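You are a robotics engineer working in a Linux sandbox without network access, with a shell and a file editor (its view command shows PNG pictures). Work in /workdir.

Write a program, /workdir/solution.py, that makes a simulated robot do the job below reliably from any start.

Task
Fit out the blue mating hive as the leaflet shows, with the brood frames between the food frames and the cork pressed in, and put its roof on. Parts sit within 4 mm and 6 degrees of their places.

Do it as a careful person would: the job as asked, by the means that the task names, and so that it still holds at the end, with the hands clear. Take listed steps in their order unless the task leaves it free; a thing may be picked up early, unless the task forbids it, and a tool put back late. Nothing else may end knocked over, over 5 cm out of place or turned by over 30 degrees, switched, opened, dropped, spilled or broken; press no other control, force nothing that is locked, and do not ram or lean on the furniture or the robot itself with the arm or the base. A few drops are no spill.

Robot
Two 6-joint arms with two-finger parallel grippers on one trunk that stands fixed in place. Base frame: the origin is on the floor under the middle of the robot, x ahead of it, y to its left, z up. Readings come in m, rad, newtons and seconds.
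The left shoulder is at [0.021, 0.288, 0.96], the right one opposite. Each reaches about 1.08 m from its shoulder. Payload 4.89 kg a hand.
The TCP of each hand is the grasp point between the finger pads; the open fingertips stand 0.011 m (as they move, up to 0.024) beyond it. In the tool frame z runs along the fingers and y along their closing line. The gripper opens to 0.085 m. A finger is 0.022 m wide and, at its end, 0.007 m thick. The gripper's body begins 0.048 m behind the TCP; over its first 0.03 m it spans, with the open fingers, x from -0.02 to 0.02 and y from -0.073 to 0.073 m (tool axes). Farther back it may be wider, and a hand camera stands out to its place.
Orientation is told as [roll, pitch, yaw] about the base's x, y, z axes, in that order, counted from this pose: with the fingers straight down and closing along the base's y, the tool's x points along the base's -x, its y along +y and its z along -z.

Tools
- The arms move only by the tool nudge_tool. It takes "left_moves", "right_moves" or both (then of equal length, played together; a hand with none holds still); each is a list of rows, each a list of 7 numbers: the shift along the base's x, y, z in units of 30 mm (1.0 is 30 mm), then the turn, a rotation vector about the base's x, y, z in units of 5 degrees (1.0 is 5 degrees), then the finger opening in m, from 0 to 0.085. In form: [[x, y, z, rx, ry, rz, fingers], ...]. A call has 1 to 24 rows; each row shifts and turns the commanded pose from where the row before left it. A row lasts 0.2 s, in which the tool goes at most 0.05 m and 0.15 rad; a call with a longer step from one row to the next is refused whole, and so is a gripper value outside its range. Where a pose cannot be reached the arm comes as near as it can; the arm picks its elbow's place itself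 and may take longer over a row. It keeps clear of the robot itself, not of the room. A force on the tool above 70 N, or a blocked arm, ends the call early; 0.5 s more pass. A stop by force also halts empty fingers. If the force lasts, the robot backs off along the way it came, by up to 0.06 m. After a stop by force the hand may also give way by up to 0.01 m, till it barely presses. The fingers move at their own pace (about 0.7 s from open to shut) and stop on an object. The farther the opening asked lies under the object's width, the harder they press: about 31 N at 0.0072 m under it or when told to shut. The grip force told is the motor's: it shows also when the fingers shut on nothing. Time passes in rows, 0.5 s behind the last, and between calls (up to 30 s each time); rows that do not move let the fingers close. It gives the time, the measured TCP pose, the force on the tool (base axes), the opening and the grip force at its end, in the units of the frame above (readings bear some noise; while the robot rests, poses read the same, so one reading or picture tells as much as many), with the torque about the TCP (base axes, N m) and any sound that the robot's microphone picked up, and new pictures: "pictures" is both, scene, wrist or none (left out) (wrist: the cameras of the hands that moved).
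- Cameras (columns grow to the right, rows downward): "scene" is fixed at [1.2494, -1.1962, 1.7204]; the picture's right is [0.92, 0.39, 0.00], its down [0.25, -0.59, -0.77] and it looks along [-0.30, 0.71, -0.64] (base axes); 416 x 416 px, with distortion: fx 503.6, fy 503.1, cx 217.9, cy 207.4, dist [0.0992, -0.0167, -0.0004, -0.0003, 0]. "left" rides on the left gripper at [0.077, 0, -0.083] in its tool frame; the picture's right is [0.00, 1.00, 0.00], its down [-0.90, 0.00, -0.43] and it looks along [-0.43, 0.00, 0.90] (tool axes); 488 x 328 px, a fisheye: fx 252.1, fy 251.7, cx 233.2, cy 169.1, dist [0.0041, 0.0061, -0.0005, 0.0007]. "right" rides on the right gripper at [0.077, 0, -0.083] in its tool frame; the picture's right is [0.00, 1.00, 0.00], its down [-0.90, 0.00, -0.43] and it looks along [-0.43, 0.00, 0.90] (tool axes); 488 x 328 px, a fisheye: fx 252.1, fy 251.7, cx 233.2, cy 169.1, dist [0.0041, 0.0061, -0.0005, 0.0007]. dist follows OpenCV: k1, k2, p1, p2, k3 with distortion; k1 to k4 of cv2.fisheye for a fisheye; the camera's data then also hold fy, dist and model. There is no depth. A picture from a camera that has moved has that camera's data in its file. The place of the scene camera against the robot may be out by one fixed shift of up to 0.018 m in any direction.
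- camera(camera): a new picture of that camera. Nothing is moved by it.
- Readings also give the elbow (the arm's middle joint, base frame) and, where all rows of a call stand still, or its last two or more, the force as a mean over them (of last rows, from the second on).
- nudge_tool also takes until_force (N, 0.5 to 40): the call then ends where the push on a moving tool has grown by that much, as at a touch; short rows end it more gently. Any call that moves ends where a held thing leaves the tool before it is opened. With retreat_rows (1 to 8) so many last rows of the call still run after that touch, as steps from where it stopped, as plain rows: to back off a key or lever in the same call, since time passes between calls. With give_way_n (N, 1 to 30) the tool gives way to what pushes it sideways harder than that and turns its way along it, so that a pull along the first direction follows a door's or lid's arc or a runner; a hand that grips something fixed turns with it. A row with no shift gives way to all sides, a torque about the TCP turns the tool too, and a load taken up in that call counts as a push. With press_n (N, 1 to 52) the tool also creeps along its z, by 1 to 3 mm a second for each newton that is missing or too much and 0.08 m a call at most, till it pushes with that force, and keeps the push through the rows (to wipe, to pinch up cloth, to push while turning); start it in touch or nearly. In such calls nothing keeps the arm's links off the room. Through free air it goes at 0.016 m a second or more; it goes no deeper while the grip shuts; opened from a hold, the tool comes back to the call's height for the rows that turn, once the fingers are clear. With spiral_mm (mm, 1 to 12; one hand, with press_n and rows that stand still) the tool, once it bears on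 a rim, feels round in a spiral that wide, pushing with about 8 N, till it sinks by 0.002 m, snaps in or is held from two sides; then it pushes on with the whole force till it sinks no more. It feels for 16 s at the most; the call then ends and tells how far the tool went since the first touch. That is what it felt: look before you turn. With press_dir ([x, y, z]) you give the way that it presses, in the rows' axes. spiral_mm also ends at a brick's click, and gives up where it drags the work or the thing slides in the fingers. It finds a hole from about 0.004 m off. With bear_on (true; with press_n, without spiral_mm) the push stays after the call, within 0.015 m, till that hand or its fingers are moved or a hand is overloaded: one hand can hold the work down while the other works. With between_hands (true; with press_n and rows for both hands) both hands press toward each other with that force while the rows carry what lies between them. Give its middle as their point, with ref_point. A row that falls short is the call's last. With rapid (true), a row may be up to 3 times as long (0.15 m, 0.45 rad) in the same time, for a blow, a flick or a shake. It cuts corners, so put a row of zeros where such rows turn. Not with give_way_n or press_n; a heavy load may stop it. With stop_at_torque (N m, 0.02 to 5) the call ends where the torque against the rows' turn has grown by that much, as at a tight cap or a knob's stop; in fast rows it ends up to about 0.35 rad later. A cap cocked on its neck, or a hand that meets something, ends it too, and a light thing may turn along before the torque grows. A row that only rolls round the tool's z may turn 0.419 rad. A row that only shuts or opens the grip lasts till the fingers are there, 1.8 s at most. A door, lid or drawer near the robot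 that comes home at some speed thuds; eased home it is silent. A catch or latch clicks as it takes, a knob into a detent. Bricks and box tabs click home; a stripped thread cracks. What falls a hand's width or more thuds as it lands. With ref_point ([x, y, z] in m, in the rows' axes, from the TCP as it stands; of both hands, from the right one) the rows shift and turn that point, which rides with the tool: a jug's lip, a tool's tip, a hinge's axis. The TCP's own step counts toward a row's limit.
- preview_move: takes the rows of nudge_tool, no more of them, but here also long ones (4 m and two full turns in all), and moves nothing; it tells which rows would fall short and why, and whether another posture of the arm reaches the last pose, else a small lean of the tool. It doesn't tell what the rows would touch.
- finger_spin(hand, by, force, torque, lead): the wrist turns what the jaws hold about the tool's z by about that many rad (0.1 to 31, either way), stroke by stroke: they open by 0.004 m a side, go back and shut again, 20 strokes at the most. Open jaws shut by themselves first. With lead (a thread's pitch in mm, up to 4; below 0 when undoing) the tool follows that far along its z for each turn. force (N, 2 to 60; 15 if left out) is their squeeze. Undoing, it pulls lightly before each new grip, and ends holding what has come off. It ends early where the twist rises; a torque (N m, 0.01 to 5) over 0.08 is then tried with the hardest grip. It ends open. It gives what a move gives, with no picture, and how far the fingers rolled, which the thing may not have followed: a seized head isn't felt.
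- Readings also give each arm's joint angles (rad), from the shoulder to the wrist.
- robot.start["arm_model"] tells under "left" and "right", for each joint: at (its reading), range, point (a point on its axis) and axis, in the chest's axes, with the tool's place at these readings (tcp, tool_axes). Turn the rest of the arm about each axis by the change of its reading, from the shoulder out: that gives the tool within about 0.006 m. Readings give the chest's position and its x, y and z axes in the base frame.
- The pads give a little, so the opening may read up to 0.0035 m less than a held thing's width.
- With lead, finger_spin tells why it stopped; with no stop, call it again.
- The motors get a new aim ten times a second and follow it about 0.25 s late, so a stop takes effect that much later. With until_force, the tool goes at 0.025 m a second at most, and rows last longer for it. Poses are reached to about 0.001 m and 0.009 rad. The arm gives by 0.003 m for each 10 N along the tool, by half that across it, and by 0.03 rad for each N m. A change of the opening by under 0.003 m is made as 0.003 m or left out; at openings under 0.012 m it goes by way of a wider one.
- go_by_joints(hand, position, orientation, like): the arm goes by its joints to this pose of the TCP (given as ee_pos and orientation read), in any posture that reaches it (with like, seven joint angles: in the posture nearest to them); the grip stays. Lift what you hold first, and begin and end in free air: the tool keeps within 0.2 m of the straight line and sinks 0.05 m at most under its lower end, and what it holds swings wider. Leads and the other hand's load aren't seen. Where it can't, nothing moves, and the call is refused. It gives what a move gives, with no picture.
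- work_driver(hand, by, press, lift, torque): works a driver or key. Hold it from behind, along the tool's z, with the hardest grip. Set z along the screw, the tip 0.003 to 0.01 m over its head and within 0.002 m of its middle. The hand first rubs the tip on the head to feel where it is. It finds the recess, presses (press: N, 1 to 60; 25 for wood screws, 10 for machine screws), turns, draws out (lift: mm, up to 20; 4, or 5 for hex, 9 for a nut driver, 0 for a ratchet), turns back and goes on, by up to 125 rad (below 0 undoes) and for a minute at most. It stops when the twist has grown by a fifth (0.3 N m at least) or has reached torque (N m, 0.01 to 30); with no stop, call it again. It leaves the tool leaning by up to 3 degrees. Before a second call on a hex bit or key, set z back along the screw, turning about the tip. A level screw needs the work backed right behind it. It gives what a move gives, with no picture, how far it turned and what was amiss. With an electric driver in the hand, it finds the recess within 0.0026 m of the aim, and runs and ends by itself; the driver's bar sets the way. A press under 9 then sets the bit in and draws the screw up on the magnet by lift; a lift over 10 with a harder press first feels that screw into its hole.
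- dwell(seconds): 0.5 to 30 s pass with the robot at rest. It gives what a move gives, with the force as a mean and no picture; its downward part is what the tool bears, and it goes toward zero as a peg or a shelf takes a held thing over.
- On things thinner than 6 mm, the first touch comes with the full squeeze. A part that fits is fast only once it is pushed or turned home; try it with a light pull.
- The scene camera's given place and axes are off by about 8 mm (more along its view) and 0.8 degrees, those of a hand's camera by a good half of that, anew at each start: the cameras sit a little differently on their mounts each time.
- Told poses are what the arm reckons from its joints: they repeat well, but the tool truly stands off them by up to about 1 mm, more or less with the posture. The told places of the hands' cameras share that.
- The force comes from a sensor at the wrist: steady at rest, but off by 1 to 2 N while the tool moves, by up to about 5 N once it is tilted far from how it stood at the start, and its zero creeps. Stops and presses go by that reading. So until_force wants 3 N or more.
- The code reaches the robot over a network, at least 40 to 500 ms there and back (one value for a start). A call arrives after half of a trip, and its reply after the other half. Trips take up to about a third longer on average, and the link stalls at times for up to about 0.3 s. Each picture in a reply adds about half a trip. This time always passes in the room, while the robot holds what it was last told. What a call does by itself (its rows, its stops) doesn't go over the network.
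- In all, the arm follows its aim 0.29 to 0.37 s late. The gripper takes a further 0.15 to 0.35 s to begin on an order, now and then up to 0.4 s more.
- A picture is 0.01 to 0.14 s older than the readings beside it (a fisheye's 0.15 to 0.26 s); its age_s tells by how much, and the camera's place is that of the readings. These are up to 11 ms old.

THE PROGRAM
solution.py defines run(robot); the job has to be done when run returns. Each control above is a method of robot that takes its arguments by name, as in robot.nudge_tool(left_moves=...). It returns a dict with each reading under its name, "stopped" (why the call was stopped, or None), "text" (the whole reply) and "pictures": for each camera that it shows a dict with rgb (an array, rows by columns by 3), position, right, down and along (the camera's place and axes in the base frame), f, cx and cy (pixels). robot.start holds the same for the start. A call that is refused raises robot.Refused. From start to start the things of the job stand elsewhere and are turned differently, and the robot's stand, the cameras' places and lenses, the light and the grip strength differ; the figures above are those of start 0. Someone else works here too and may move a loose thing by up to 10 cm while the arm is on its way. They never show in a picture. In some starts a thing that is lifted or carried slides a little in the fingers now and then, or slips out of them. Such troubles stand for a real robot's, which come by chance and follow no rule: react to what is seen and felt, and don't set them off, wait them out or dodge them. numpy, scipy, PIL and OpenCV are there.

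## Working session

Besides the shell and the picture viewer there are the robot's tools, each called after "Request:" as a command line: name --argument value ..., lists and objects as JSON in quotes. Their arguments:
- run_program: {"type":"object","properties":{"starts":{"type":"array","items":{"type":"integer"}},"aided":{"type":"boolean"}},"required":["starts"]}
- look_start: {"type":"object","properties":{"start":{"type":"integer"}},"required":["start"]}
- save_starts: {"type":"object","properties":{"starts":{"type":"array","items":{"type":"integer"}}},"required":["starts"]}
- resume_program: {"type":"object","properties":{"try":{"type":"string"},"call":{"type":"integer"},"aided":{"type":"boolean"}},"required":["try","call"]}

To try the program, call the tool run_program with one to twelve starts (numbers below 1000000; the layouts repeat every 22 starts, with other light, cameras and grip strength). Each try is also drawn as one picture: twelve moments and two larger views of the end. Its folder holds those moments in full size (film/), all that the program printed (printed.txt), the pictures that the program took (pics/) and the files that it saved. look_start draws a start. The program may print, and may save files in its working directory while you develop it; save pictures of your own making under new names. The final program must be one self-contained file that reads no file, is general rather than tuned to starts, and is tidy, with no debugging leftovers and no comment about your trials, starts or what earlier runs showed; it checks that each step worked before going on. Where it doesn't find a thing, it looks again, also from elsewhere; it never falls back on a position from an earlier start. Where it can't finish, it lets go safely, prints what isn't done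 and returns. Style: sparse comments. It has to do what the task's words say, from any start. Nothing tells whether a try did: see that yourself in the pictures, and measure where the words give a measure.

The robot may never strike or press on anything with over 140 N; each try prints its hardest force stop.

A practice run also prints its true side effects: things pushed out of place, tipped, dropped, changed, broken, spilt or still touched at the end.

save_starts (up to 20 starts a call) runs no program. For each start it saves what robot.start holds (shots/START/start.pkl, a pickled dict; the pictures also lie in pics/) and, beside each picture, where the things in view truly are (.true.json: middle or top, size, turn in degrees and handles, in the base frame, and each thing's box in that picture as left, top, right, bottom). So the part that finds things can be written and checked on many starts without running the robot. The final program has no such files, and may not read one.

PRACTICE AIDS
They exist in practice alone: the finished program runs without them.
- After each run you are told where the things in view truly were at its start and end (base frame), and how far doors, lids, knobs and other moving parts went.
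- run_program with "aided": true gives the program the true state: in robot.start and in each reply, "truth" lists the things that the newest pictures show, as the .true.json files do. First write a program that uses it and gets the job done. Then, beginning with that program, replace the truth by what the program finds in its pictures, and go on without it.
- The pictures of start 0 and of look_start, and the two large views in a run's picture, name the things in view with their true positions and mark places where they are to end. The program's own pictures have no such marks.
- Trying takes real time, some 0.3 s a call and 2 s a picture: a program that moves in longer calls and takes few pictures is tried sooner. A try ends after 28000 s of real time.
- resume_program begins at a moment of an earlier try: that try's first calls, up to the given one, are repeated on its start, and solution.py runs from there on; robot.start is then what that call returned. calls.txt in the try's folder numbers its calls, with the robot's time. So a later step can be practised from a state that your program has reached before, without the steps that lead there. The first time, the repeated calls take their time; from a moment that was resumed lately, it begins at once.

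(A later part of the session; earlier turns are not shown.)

```bash
cd /workdir && ls -la . dev dev/src runs && cat dev/src/10_head.py dev/src/40_arm.py dev/build.sh dev/collect.py
```

```text
.:
total 52
drwxr-xr-x  9 agent agent 4096 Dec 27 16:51 .
drwxr-xr-x 22 root  root  4096 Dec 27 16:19 ..
drwxr-xr-x  2 agent agent 4096 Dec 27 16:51 __pycache__
drwxr-xr-x  3 agent agent 4096 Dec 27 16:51 dev
drwxr-xr-x  2 agent agent 4096 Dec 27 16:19 pics
drwxr-xr-x 20 agent agent 4096 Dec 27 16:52 runs
drwxr-xr-x 26 agent agent 4096 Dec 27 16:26 shots
-rw-r--r--  1 agent agent 6902 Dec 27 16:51 solution.py
drwxr-xr-x  3 agent agent 4096 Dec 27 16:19 start0
drwxr-xr-x  2 agent agent 4096 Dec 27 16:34 view

dev:
total 56
drwxr-xr-x 3 agent agent 4096 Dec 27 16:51 .
drwxr-xr-x 9 agent agent 4096 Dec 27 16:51 ..
-rw-r--r-- 1 agent agent 2155 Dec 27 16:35 ba.py
-rw-r--r-- 1 agent agent 2922 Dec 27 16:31 base0.py
-rwxr-xr-x 1 agent agent  120 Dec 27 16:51 build.sh
-rw-r--r-- 1 agent agent 1351 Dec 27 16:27 cam.py
-rw-r--r-- 1 agent agent 1345 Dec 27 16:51 collect.py
-rw-r--r-- 1 agent agent  520 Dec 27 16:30 mont.py
-rw-r--r-- 1 agent agent 1470 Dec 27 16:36 ortho.py
-rw-r--r-- 1 agent agent  406 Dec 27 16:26 sheet.py
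drwxr-xr-x 2 agent agent 4096 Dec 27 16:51 src
-rw-r--r-- 1 agent agent 1012 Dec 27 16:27 truth.py
-rw-r--r-- 1 agent agent  176 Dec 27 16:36 x13.npy
-rw-r--r-- 1 agent agent  176 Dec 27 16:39 x15.npy

dev/src:
total 16
drwxr-xr-x 2 agent agent 4096 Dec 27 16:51 .
drwxr-xr-x 3 agent agent 4096 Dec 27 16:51 ..
-rw-r--r-- 1 agent agent 1563 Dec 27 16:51 10_head.py
-rw-r--r-- 1 agent agent 3994 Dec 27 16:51 40_arm.py

runs:
total 80
drwxr-xr-x 20 agent agent 4096 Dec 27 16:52 .
drwxr-xr-x  9 agent agent 4096 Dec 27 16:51 ..
drwxr-xr-x  3 agent agent 4096 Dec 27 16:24 002_start1
drwxr-xr-x  4 agent agent 4096 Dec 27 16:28 004_start0
drwxr-xr-x  4 agent agent 4096 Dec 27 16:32 005_start13
drwxr-xr-x  4 agent agent 4096 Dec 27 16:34 006_start13
drwxr-xr-x  4 agent agent 4096 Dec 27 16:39 007_start15
drwxr-xr-x  4 agent agent 4096 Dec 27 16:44 008_start15
drwxr-xr-x  4 agent agent 4096 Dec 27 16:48 009_start15
drwxr-xr-x  4 agent agent 4096 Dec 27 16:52 010_start110
drwxr-xr-x  4 agent agent 4096 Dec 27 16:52 010_start111
drwxr-xr-x  4 agent agent 4096 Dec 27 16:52 010_start112
drwxr-xr-x  4 agent agent 4096 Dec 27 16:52 010_start113
drwxr-xr-x  4 agent agent 4096 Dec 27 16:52 010_start114
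drwxr-xr-x  4 agent agent 4096 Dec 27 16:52 010_start115
drwxr-xr-x  4 agent agent 4096 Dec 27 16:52 010_start116
drwxr-xr-x  4 agent agent 4096 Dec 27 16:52 010_start117
drwxr-xr-x  4 agent agent 4096 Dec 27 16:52 010_start118
drwxr-xr-x  4 agent agent 4096 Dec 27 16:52 010_start119
drwxr-xr-x  4 agent agent 4096 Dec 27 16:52 010_start120
"""Fits out the blue mating hive in the leaflet's order, with the right arm and its hand camera."""
import itertools

import cv2
import numpy as np
from scipy.spatial.transform import Rotation

MM = 0.001
DEG = np.pi / 180
TABLE = 0.745
UP = np.array([0.0, 0.0, 1.0])


# ---------------------------------------------------------------- poses (4 x 4 matrices)

def shift(x=0.0, y=0.0, z=0.0):
    T = np.eye(4)
    T[:3, 3] = x, y, z
    return T


def mm(x=0.0, y=0.0, z=0.0):
    return shift(x * MM, y * MM, z * MM)


def turn(x=0.0, y=0.0, z=0.0):
    T = np.eye(4)
    T[:3, :3] = Rotation.from_rotvec([x, y, z]).as_matrix()
    return T


def inv(T):
    U = np.eye(4)
    U[:3, :3] = T[:3, :3].T
    U[:3, 3] = -T[:3, :3].T @ T[:3, 3]
    return U


def apply(T, points):
    return np.asarray(points) @ T[:3, :3].T + T[:3, 3]


def rotvec(T):
    return Rotation.from_matrix(T[:3, :3]).as_rotvec()


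def yaw_of(T):
    return np.arctan2(T[1, 0] - T[0, 1], T[0, 0] + T[1, 1])


def tilt_of(T):
    return np.arccos(np.clip(T[2, 2], -1, 1))


def wrap(angle):
    return (angle + np.pi) % (2 * np.pi) - np.pi


def norm(v):
    return np.linalg.norm(v, axis=-1)


def unit(v):
    return v / np.maximum(norm(v), 1e-12)[..., None]


def at_height(T, z):
    return shift(z=z - T[2, 3]) @ T


DOWN = turn(y=np.pi)


def hand(yaw=0.0, lean=0.0):
    """Fingers down, closing along y turned by yaw; a lean swings their tips away from the camera."""
    return turn(z=yaw) @ turn(y=-lean) @ DOWN


class Trouble(Exception):
    """A step did not go as meant."""


# ---------------------------------------------------------------- the arm

def fingertip(gap):
    """How far the fingertips stand beyond the TCP."""
    return np.sqrt(0.05715 ** 2 - (gap / 2 - 0.005) ** 2) - 0.0325


class Arm:
    ROLL_LIMIT = 168 * DEG

    def __init__(self, robot, side):
        self.robot, self.side = robot, side
        model = robot.start['arm_model'][side]
        point, axis = np.array(model['point']), np.array(model['axis'])
        tcp, tool_z = np.array(model['tcp']), np.array(model['tool_axes'][2])
        self.base = point[0] + robot.start['chest position']
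        self.offset = (point[5] - point[0]) @ axis[1]
        self.upper = norm(np.cross(point[3] - point[1], axis[1]))
        self.fore = norm(np.cross(point[4] - point[3], axis[1]))
        self.wrist = abs((point[6] - point[5]) @ axis[5])
        self.tool = (tcp - point[5]) @ tool_z
        self.grip = 0.085
        self.read(robot.start)

    def read(self, reply):
        self.reply = reply
        self.pose = shift(*reply[self.side + '_ee_pos'])
        self.pose[:3, :3] = Rotation.from_euler('xyz', reply[self.side + '_orientation']).as_matrix() @ DOWN[:3, :3]
        self.gap = reply[self.side + '_finger_gap']
        self.force = np.array(reply.get(self.side + '_mean force', reply[self.side + '_force']))
        self.stopped = reply['stopped']

    def posture(self, T):
        """Spare reach, the wrist's roll and the arm's bearing at a tool pose."""
        z = T[:3, 2]
        w = T[:3, 3] - self.tool * z - self.base
        bearing = np.arctan2(w[1], w[0]) - np.arcsin(np.clip(self.offset / norm(w[:2]), -1, 1))
        side = np.array([-np.sin(bearing), np.cos(bearing), 0])
        out = unit(np.cross(z, side))
        spare = self.upper + self.fore - norm(w - self.offset * side - self.wrist * out)
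        return spare, np.arctan2(np.cross(-out, T[:3, 0]) @ z, -out @ T[:3, 0]), bearing

    def reaches(self, *poses, spare=0.008):
        states = [self.posture(T) for T in poses]
        return all(s > spare and abs(roll) < self.ROLL_LIMIT for s, roll, _ in states)

    def heading(self, T):
        """A pose as position, yaw counted within the wrist's range, and swing."""
        _, roll, bearing = self.posture(T)
        yaw = bearing - roll + wrap(yaw_of(T @ DOWN) - bearing + roll)
        return np.r_[T[:3, 3], yaw, rotvec(turn(z=-yaw) @ T @ DOWN)[:2]]

    def line(self, A, B, step=0.04):
        a, b = self.heading(A), self.heading(B)
        n = max(1, int(np.ceil(max(norm(b[:3] - a[:3]) / step, norm(b[3:] - a[3:]) / 0.13))))
        states = [a + (b - a) * k / n for k in range(1, n + 1)]
        return [shift(*s[:3]) @ turn(z=s[3]) @ turn(s[4], s[5]) @ DOWN for s in states]

    def send(self, steps, hold=0, look=False, **options):
        """Plays (shift, rotation vector) steps; stops at the first call that is cut short."""
        rows = [[*map(float, d / 0.03), *map(float, w / (5 * DEG)), float(self.grip)] for d, w in steps]
        rows += [[0.0] * 6 + [float(self.grip)]] * max(hold, 2 * look)
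        for i in range(0, len(rows), 24):
            if look and i + 24 >= len(rows):
                options['pictures'] = 'wrist'
            self.read(self.robot.nudge_tool(**{self.side + '_moves': rows[i:i + 24]}, **options))
            if self.stopped:
                break

    def move(self, *poses, grip=None, step=0.04, **options):
        if grip is not None:
            self.grip = grip
        path = [self.pose]
        for T in poses:
            path += self.line(path[-1], T, step)
        self.send([(B[:3, 3] - A[:3, 3], rotvec(B @ inv(A))) for A, B in zip(path, path[1:])], **options)

    def slide(self, d, step=0.02, **options):
        """A straight shift of the commanded pose."""
        n = max(1, int(np.ceil(norm(d) / step)))
        self.send([(np.asarray(d) / n, np.zeros(3))] * n, **options)

    def fingers(self, grip, **options):
        self.grip = grip
        self.send([], hold=4, **options)
#!/bin/bash
cd /workdir; cat dev/src/[0-8]*.py $@ > solution.py; python3 -m py_compile solution.py && wc -l solution.py


def aim(arm, target, yaw, dist, lean=0.0):
    cam=mm(77,0,-83); look=np.array([-0.4307,0,0.9025])
    for extra in (0,5,10,15,20,25,30,35,40):
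        out=unit(np.r_[(target-arm.base)[:2],0])
        T=turn(*np.cross(out,UP)*extra*DEG)@hand(yaw,lean)
        T=shift(*(target-apply(T,cam[:3,3]+look*dist)))@T
        if arm.reaches(T):return T
def run(robot):
    L=Arm(robot,'left');L.move(shift(0.42,0.45,1.2)@hand())
    A=Arm(robot,'right')
    print(A.posture(A.pose),A.reply['right_joint angles'],A.offset,A.upper,A.fore,A.wrist,A.tool)
    T={t['name']:t for t in robot.start['truth']}
    c=np.r_[T['frame rack']['centre'][:2],0.8];ry=T['frame rack']['yaw']*DEG
    A.move(aim(A,c,ry+np.pi/2,0.36,-20*DEG),grip=0.085,look=True)
    h=np.r_[T['hive body']['centre'][:2],0.86];b=A.posture(shift(*h)@hand())[2]
    for yaw,dist,lean,off in((135,0.21,0,0.03),(45,0.32,-10,-0.03),(-45,0.21,0,0.03),(-135,0.30,-15,-0.04)):
        P=aim(A,h+off*np.array([-np.sin(b+yaw*DEG),np.cos(b+yaw*DEG),0]),b+yaw*DEG,dist,lean*DEG)
        A.move(P,look=True);print(np.round(A.posture(A.pose),3),A.reply['right_joint angles'][6],((A.pose-P)[:3,3]*1000).round(1))
    c=np.r_[T['inner cover']['centre'][:2],0.77];r=np.r_[T['hive roof']['centre'][:2],0.8]
    A.move(aim(A,(c+r)/2,-0.8,0.36,-5*DEG),look=True)
    A.move(aim(A,c,-0.8,0.24,0),look=True)
```

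```bash
cd /workdir && cat dev/cam.py dev/truth.py dev/mont.py dev/ortho.py
```

```text
import numpy as np,cv2,json,pickle
def rays(p,uv):
    uv=np.asarray(uv,float).reshape(-1,1,2)
    K=np.array([[p['f'],0,p['cx']],[0,p['fy'],p['cy']],[0,0,1.]])
    if p['model']=='fisheye': n=cv2.fisheye.undistortPoints(uv,K,np.array(p['dist'],float))
    else: n=cv2.undistortPoints(uv,K,np.array(p['dist'],float))
    n=n.reshape(-1,2)
    d=n[:,:1]*np.array(p['right'])+n[:,1:]*np.array(p['down'])+np.array(p['along'])
    return d/np.linalg.norm(d,axis=1,keepdims=True)
def onz(p,uv,z):
    d=rays(p,uv);o=np.array(p['position'])
    return o+d*((z-o[2])/d[:,2:])
def proj(p,P):
    P=np.asarray(P,float);sh=P.shape[:-1]
    q=(P.reshape(-1,3)-p['position'])@np.array([p['right'],p['down'],p['along']]).T
    k=p['dist']
    if p['model']=='fisheye':
        r=np.hypot(q[:,0],q[:,1])+1e-12;t=np.arctan2(r,q[:,2]);t2=t*t
        s=t*(1+t2*(k[0]+t2*(k[1]+t2*(k[2]+t2*k[3]))))/r
        x,y=q[:,0]*s,q[:,1]*s
    else:
        a,b=q[:,0]/q[:,2],q[:,1]/q[:,2];r2=a*a+b*b;s=1+r2*(k[0]+r2*(k[1]+r2*k[4]))
        x=a*s+2*k[2]*a*b+k[3]*(r2+2*a*a);y=b*s+k[2]*(r2+2*b*b)+2*k[3]*a*b
    return np.stack([p['f']*x+p['cx'],p['fy']*y+p['cy']],-1).reshape(*sh,2)
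def load(path):
    p=json.load(open(path+'.json'));p['rgb']=cv2.imread(path+'.png')[:,:,::-1].copy()
    for k in('position','right','down','along','dist'):p[k]=np.array(p[k],float)
    return p
import json,numpy as np
def truth(s):
    seen={}
    for c in ['scene','left','right']:
        for t in json.load(open(f'/workdir/shots/{s}/pics/000_{c}.true.json'))['things']:
            seen[(t['name'],tuple(t['centre']))]=t
    return list(seen.values())
if __name__=='__main__':
  import pickle
  names=sorted({t['name'] for s in range(24) for t in truth(s)})
  print(names)
  for n in ['hive body','frame rack','feeder lid','queen cell holder','inner cover','hive roof','vent cork','entrance slide']:
    print('==',n)
    for s in range(24):
        T=truth(s)
        r=[t for t in T if t['name']=='frame rack'][0]
        a=np.radians(r['yaw']);R=np.array([[np.cos(a),np.sin(a)],[-np.sin(a),np.cos(a)]])
        for t in T:
            if t['name']==n:
                print(s,t['centre'],t['yaw'],t['tilt'],t['foot_top_z'],'rel',(R@(np.array(t['centre'][:2])-r['centre'][:2])).round(3),t['yaw']-r['yaw'],{k:v for k,v in t.items() if k not in('name','centre','yaw','tilt','foot_top_z','size','box')})
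import sys,cv2,numpy as np
out=sys.argv[1];cols=int(sys.argv[2]);sc=float(sys.argv[3])
ims=[]
for f in sys.argv[4:]:
    im=cv2.imread(f);im=cv2.resize(im,None,fx=sc,fy=sc,interpolation=cv2.INTER_CUBIC)
    cv2.putText(im,f.split('/')[-1][:-4],(5,15),0,0.5,(0,255,0),1);ims.append(im)
H=max(i.shape[0] for i in ims);W=max(i.shape[1] for i in ims)
rows=-(-len(ims)//cols);o=np.zeros((rows*H,cols*W,3),np.uint8)
for k,i in enumerate(ims):o[k//cols*H:k//cols*H+i.shape[0],k%cols*W:k%cols*W+i.shape[1]]=i
cv2.imwrite(out,o)
import sys,glob;sys.path.insert(0,'/workdir/dev')
from ba import *
def frame(x,y,yaw,z=0.745):
    return np.array([x,y,z]),Rot.from_euler('z',yaw,degrees=True).as_matrix()
def ortho(p,F,axis,val,ra,rb,s=4,grid=10,gain=1):
    "mm units. axis: normal; ra horizontal range, rb vertical range"
    o,R=F;a=np.arange(ra[0],ra[1],1/s);b=np.arange(rb[1],rb[0],-1/s);A,B=np.meshgrid(a,b);V=np.full_like(A,val)
    P=np.stack({'z':(A,B,V),'y':(A,V,B),'x':(V,A,B)}[axis],-1)/1000
    uv=proj(p,o+P@R.T).astype(np.float32)
    im=cv2.remap(p['rgb'][:,:,::-1].copy(),uv,None,cv2.INTER_CUBIC)
    im=(255*(im/255.)**(1/gain)).astype(np.uint8)
    for g in range(int(np.ceil(ra[0]/grid))*grid,int(ra[1]),grid):
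        u=int(round((g-ra[0])*s));cv2.putText(im,str(g),(u+1,10),0,0.33,(0,255,255),1)
        im[::4,min(u,im.shape[1]-1)]=(0,255,255)
    for g in range(int(np.ceil(rb[0]/grid))*grid,int(rb[1]),grid):
        v=int(round((rb[1]-g)*s));cv2.putText(im,str(g),(0,v-2),0,0.33,(0,255,255),1)
        im[min(v,im.shape[0]-1),::4]=(0,255,255)
    return im
def tile(ims,cols,out='view/m.png'):
    H=max(i.shape[0] for i in ims);W=max(i.shape[1] for i in ims)
    rows=-(-len(ims)//cols);o=np.zeros((rows*H,cols*W,3),np.uint8)
    for k,i in enumerate(ims):o[k//cols*H:k//cols*H+i.shape[0],k%cols*W:k%cols*W+i.shape[1]]=i
    cv2.imwrite(out,o)
x13=np.load('/workdir/dev/x13.npy')
def L(n,run='006_start13',x=x13):return fix(load(f'/workdir/runs/{run}/pics/{n:03d}_right'),x)
```

```bash
cd /workdir && ls runs/010_start110/pics && python3 dev/mont.py view/m.png 3 1.0 runs/010_start110/pics/00*.png && cat runs/010_start110/pics/002_right.json && cat shots/0/pics/000_scene.true.json | head -c 2500
```

```text
000_left.json
000_left.png
000_right.json
000_right.png
000_scene.json
000_scene.png
002_right.json
002_right.png
004_right.json
004_right.png
005_right.json
005_right.png
007_right.json
007_right.png
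008_right.json
008_right.png
010_right.json
010_right.png
011_right.json
011_right.png
{"position": [0.5917, -0.0733, 1.1567], "right": [-0.7055, 0.7087, 0.002], "down": [0.7058, 0.7024, 0.0922], "along": [0.0641, 0.0664, -0.9958], "f": 252.1, "cx": 233.2, "cy": 169.1, "fy": 251.7, "dist": [0.0041, 0.0061, -0.0005, 0.0007], "model": "fisheye", "age_s": 0.173}{"time_s": 0.0, "things": [{"name": "hive body", "centre": [0.867, -0.251, 0.809], "size": [0.204, 0.158, 0.128], "yaw": 109.0, "tilt": 0, "foot_top_z": [0.745, 0.873], "box": [191, 182, 253, 269]}, {"name": "frame feeder", "centre": [0.721, -0.078, 0.813], "size": [0.038, 0.118, 0.068], "yaw": -45.0, "tilt": 0, "foot_top_z": [0.779, 0.847], "box": [183, 160, 222, 192]}, {"name": "queen excluder", "centre": [0.689, -0.045, 0.811], "size": [0.008, 0.118, 0.105], "yaw": -45.0, "tilt": 0, "foot_top_z": [0.759, 0.864], "box": [179, 153, 216, 185]}, {"name": "food frame", "centre": [0.581, 0.062, 0.814], "size": [0.02, 0.118, 0.1], "yaw": -45.0, "tilt": 0, "foot_top_z": [0.764, 0.864], "box": [163, 128, 200, 159]}, {"name": "brood frame", "centre": [0.636, 0.007, 0.814], "size": [0.02, 0.118, 0.1], "yaw": -45.0, "tilt": 0, "foot_top_z": [0.764, 0.864], "box": [171, 140, 208, 172]}, {"name": "brood frame", "centre": [0.664, -0.02, 0.814], "size": [0.02, 0.118, 0.1], "yaw": -45.0, "tilt": 0, "foot_top_z": [0.764, 0.864], "box": [175, 146, 213, 179]}, {"name": "food frame", "centre": [0.609, 0.035, 0.814], "size": [0.02, 0.118, 0.1], "yaw": -45.0, "tilt": 0, "foot_top_z": [0.764, 0.864], "box": [167, 134, 204, 165]}, {"name": "feeder lid", "centre": [0.643, -0.207, 0.763], "size": [0.038, 0.092, 0.023], "yaw": -22.0, "tilt": 14, "foot_top_z": [0.743, 0.783], "box": [145, 196, 177, 220]}, {"name": "entrance slide", "centre":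 [0.54, -0.094, 0.786], "size": [0.04, 0.005, 0.066], "yaw": -45.0, "tilt": 0, "foot_top_z": [0.753, 0.819], "box": [146, 161, 152, 183]}, {"name": "inner cover", "centre": [0.978, -0.548, 0.765], "size": [0.204, 0.132, 0.025], "yaw": -48.0, "tilt": 0, "foot_top_z": [0.753, 0.778], "box": [179, 293, 264, 382]}, {"name": "queen cell holder", "centre": [0.45, -0.058, 0.769], "size": [0.02, 0.02, 0.032], "yaw": -98.0, "tilt": 0, "foot_top_z": [0.753, 0.785], "box": [127, 158, 133, 168]}, {"name": "hive roof", "centre": [1.101, -0.437, 0.782], "size": [0.223, 0.151, 0.058], "yaw": -48.0, "tilt": 0, "foot_top_z": [0.753, 0.811], "box": [240, 265, 341, 366]}, {"name": "vent cork", "centre": [0.509, -0.014, 0.762], "size": [0.03, 0.03, 0.019], "yaw": -45.0, "tilt": 0, "foot_top_z": [0.753, 0.772], "box": [148, 158, 157, 167]}, {"name": "frame rack", "centre": [0.615, -0.049, 0.795], "size": [0.25, 0.25, 0.1], "yaw": -45.0, "tilt": 0, "foot_top_z": [0.745, 0.845], "box": [130, 128, 225, 209]}]}
```

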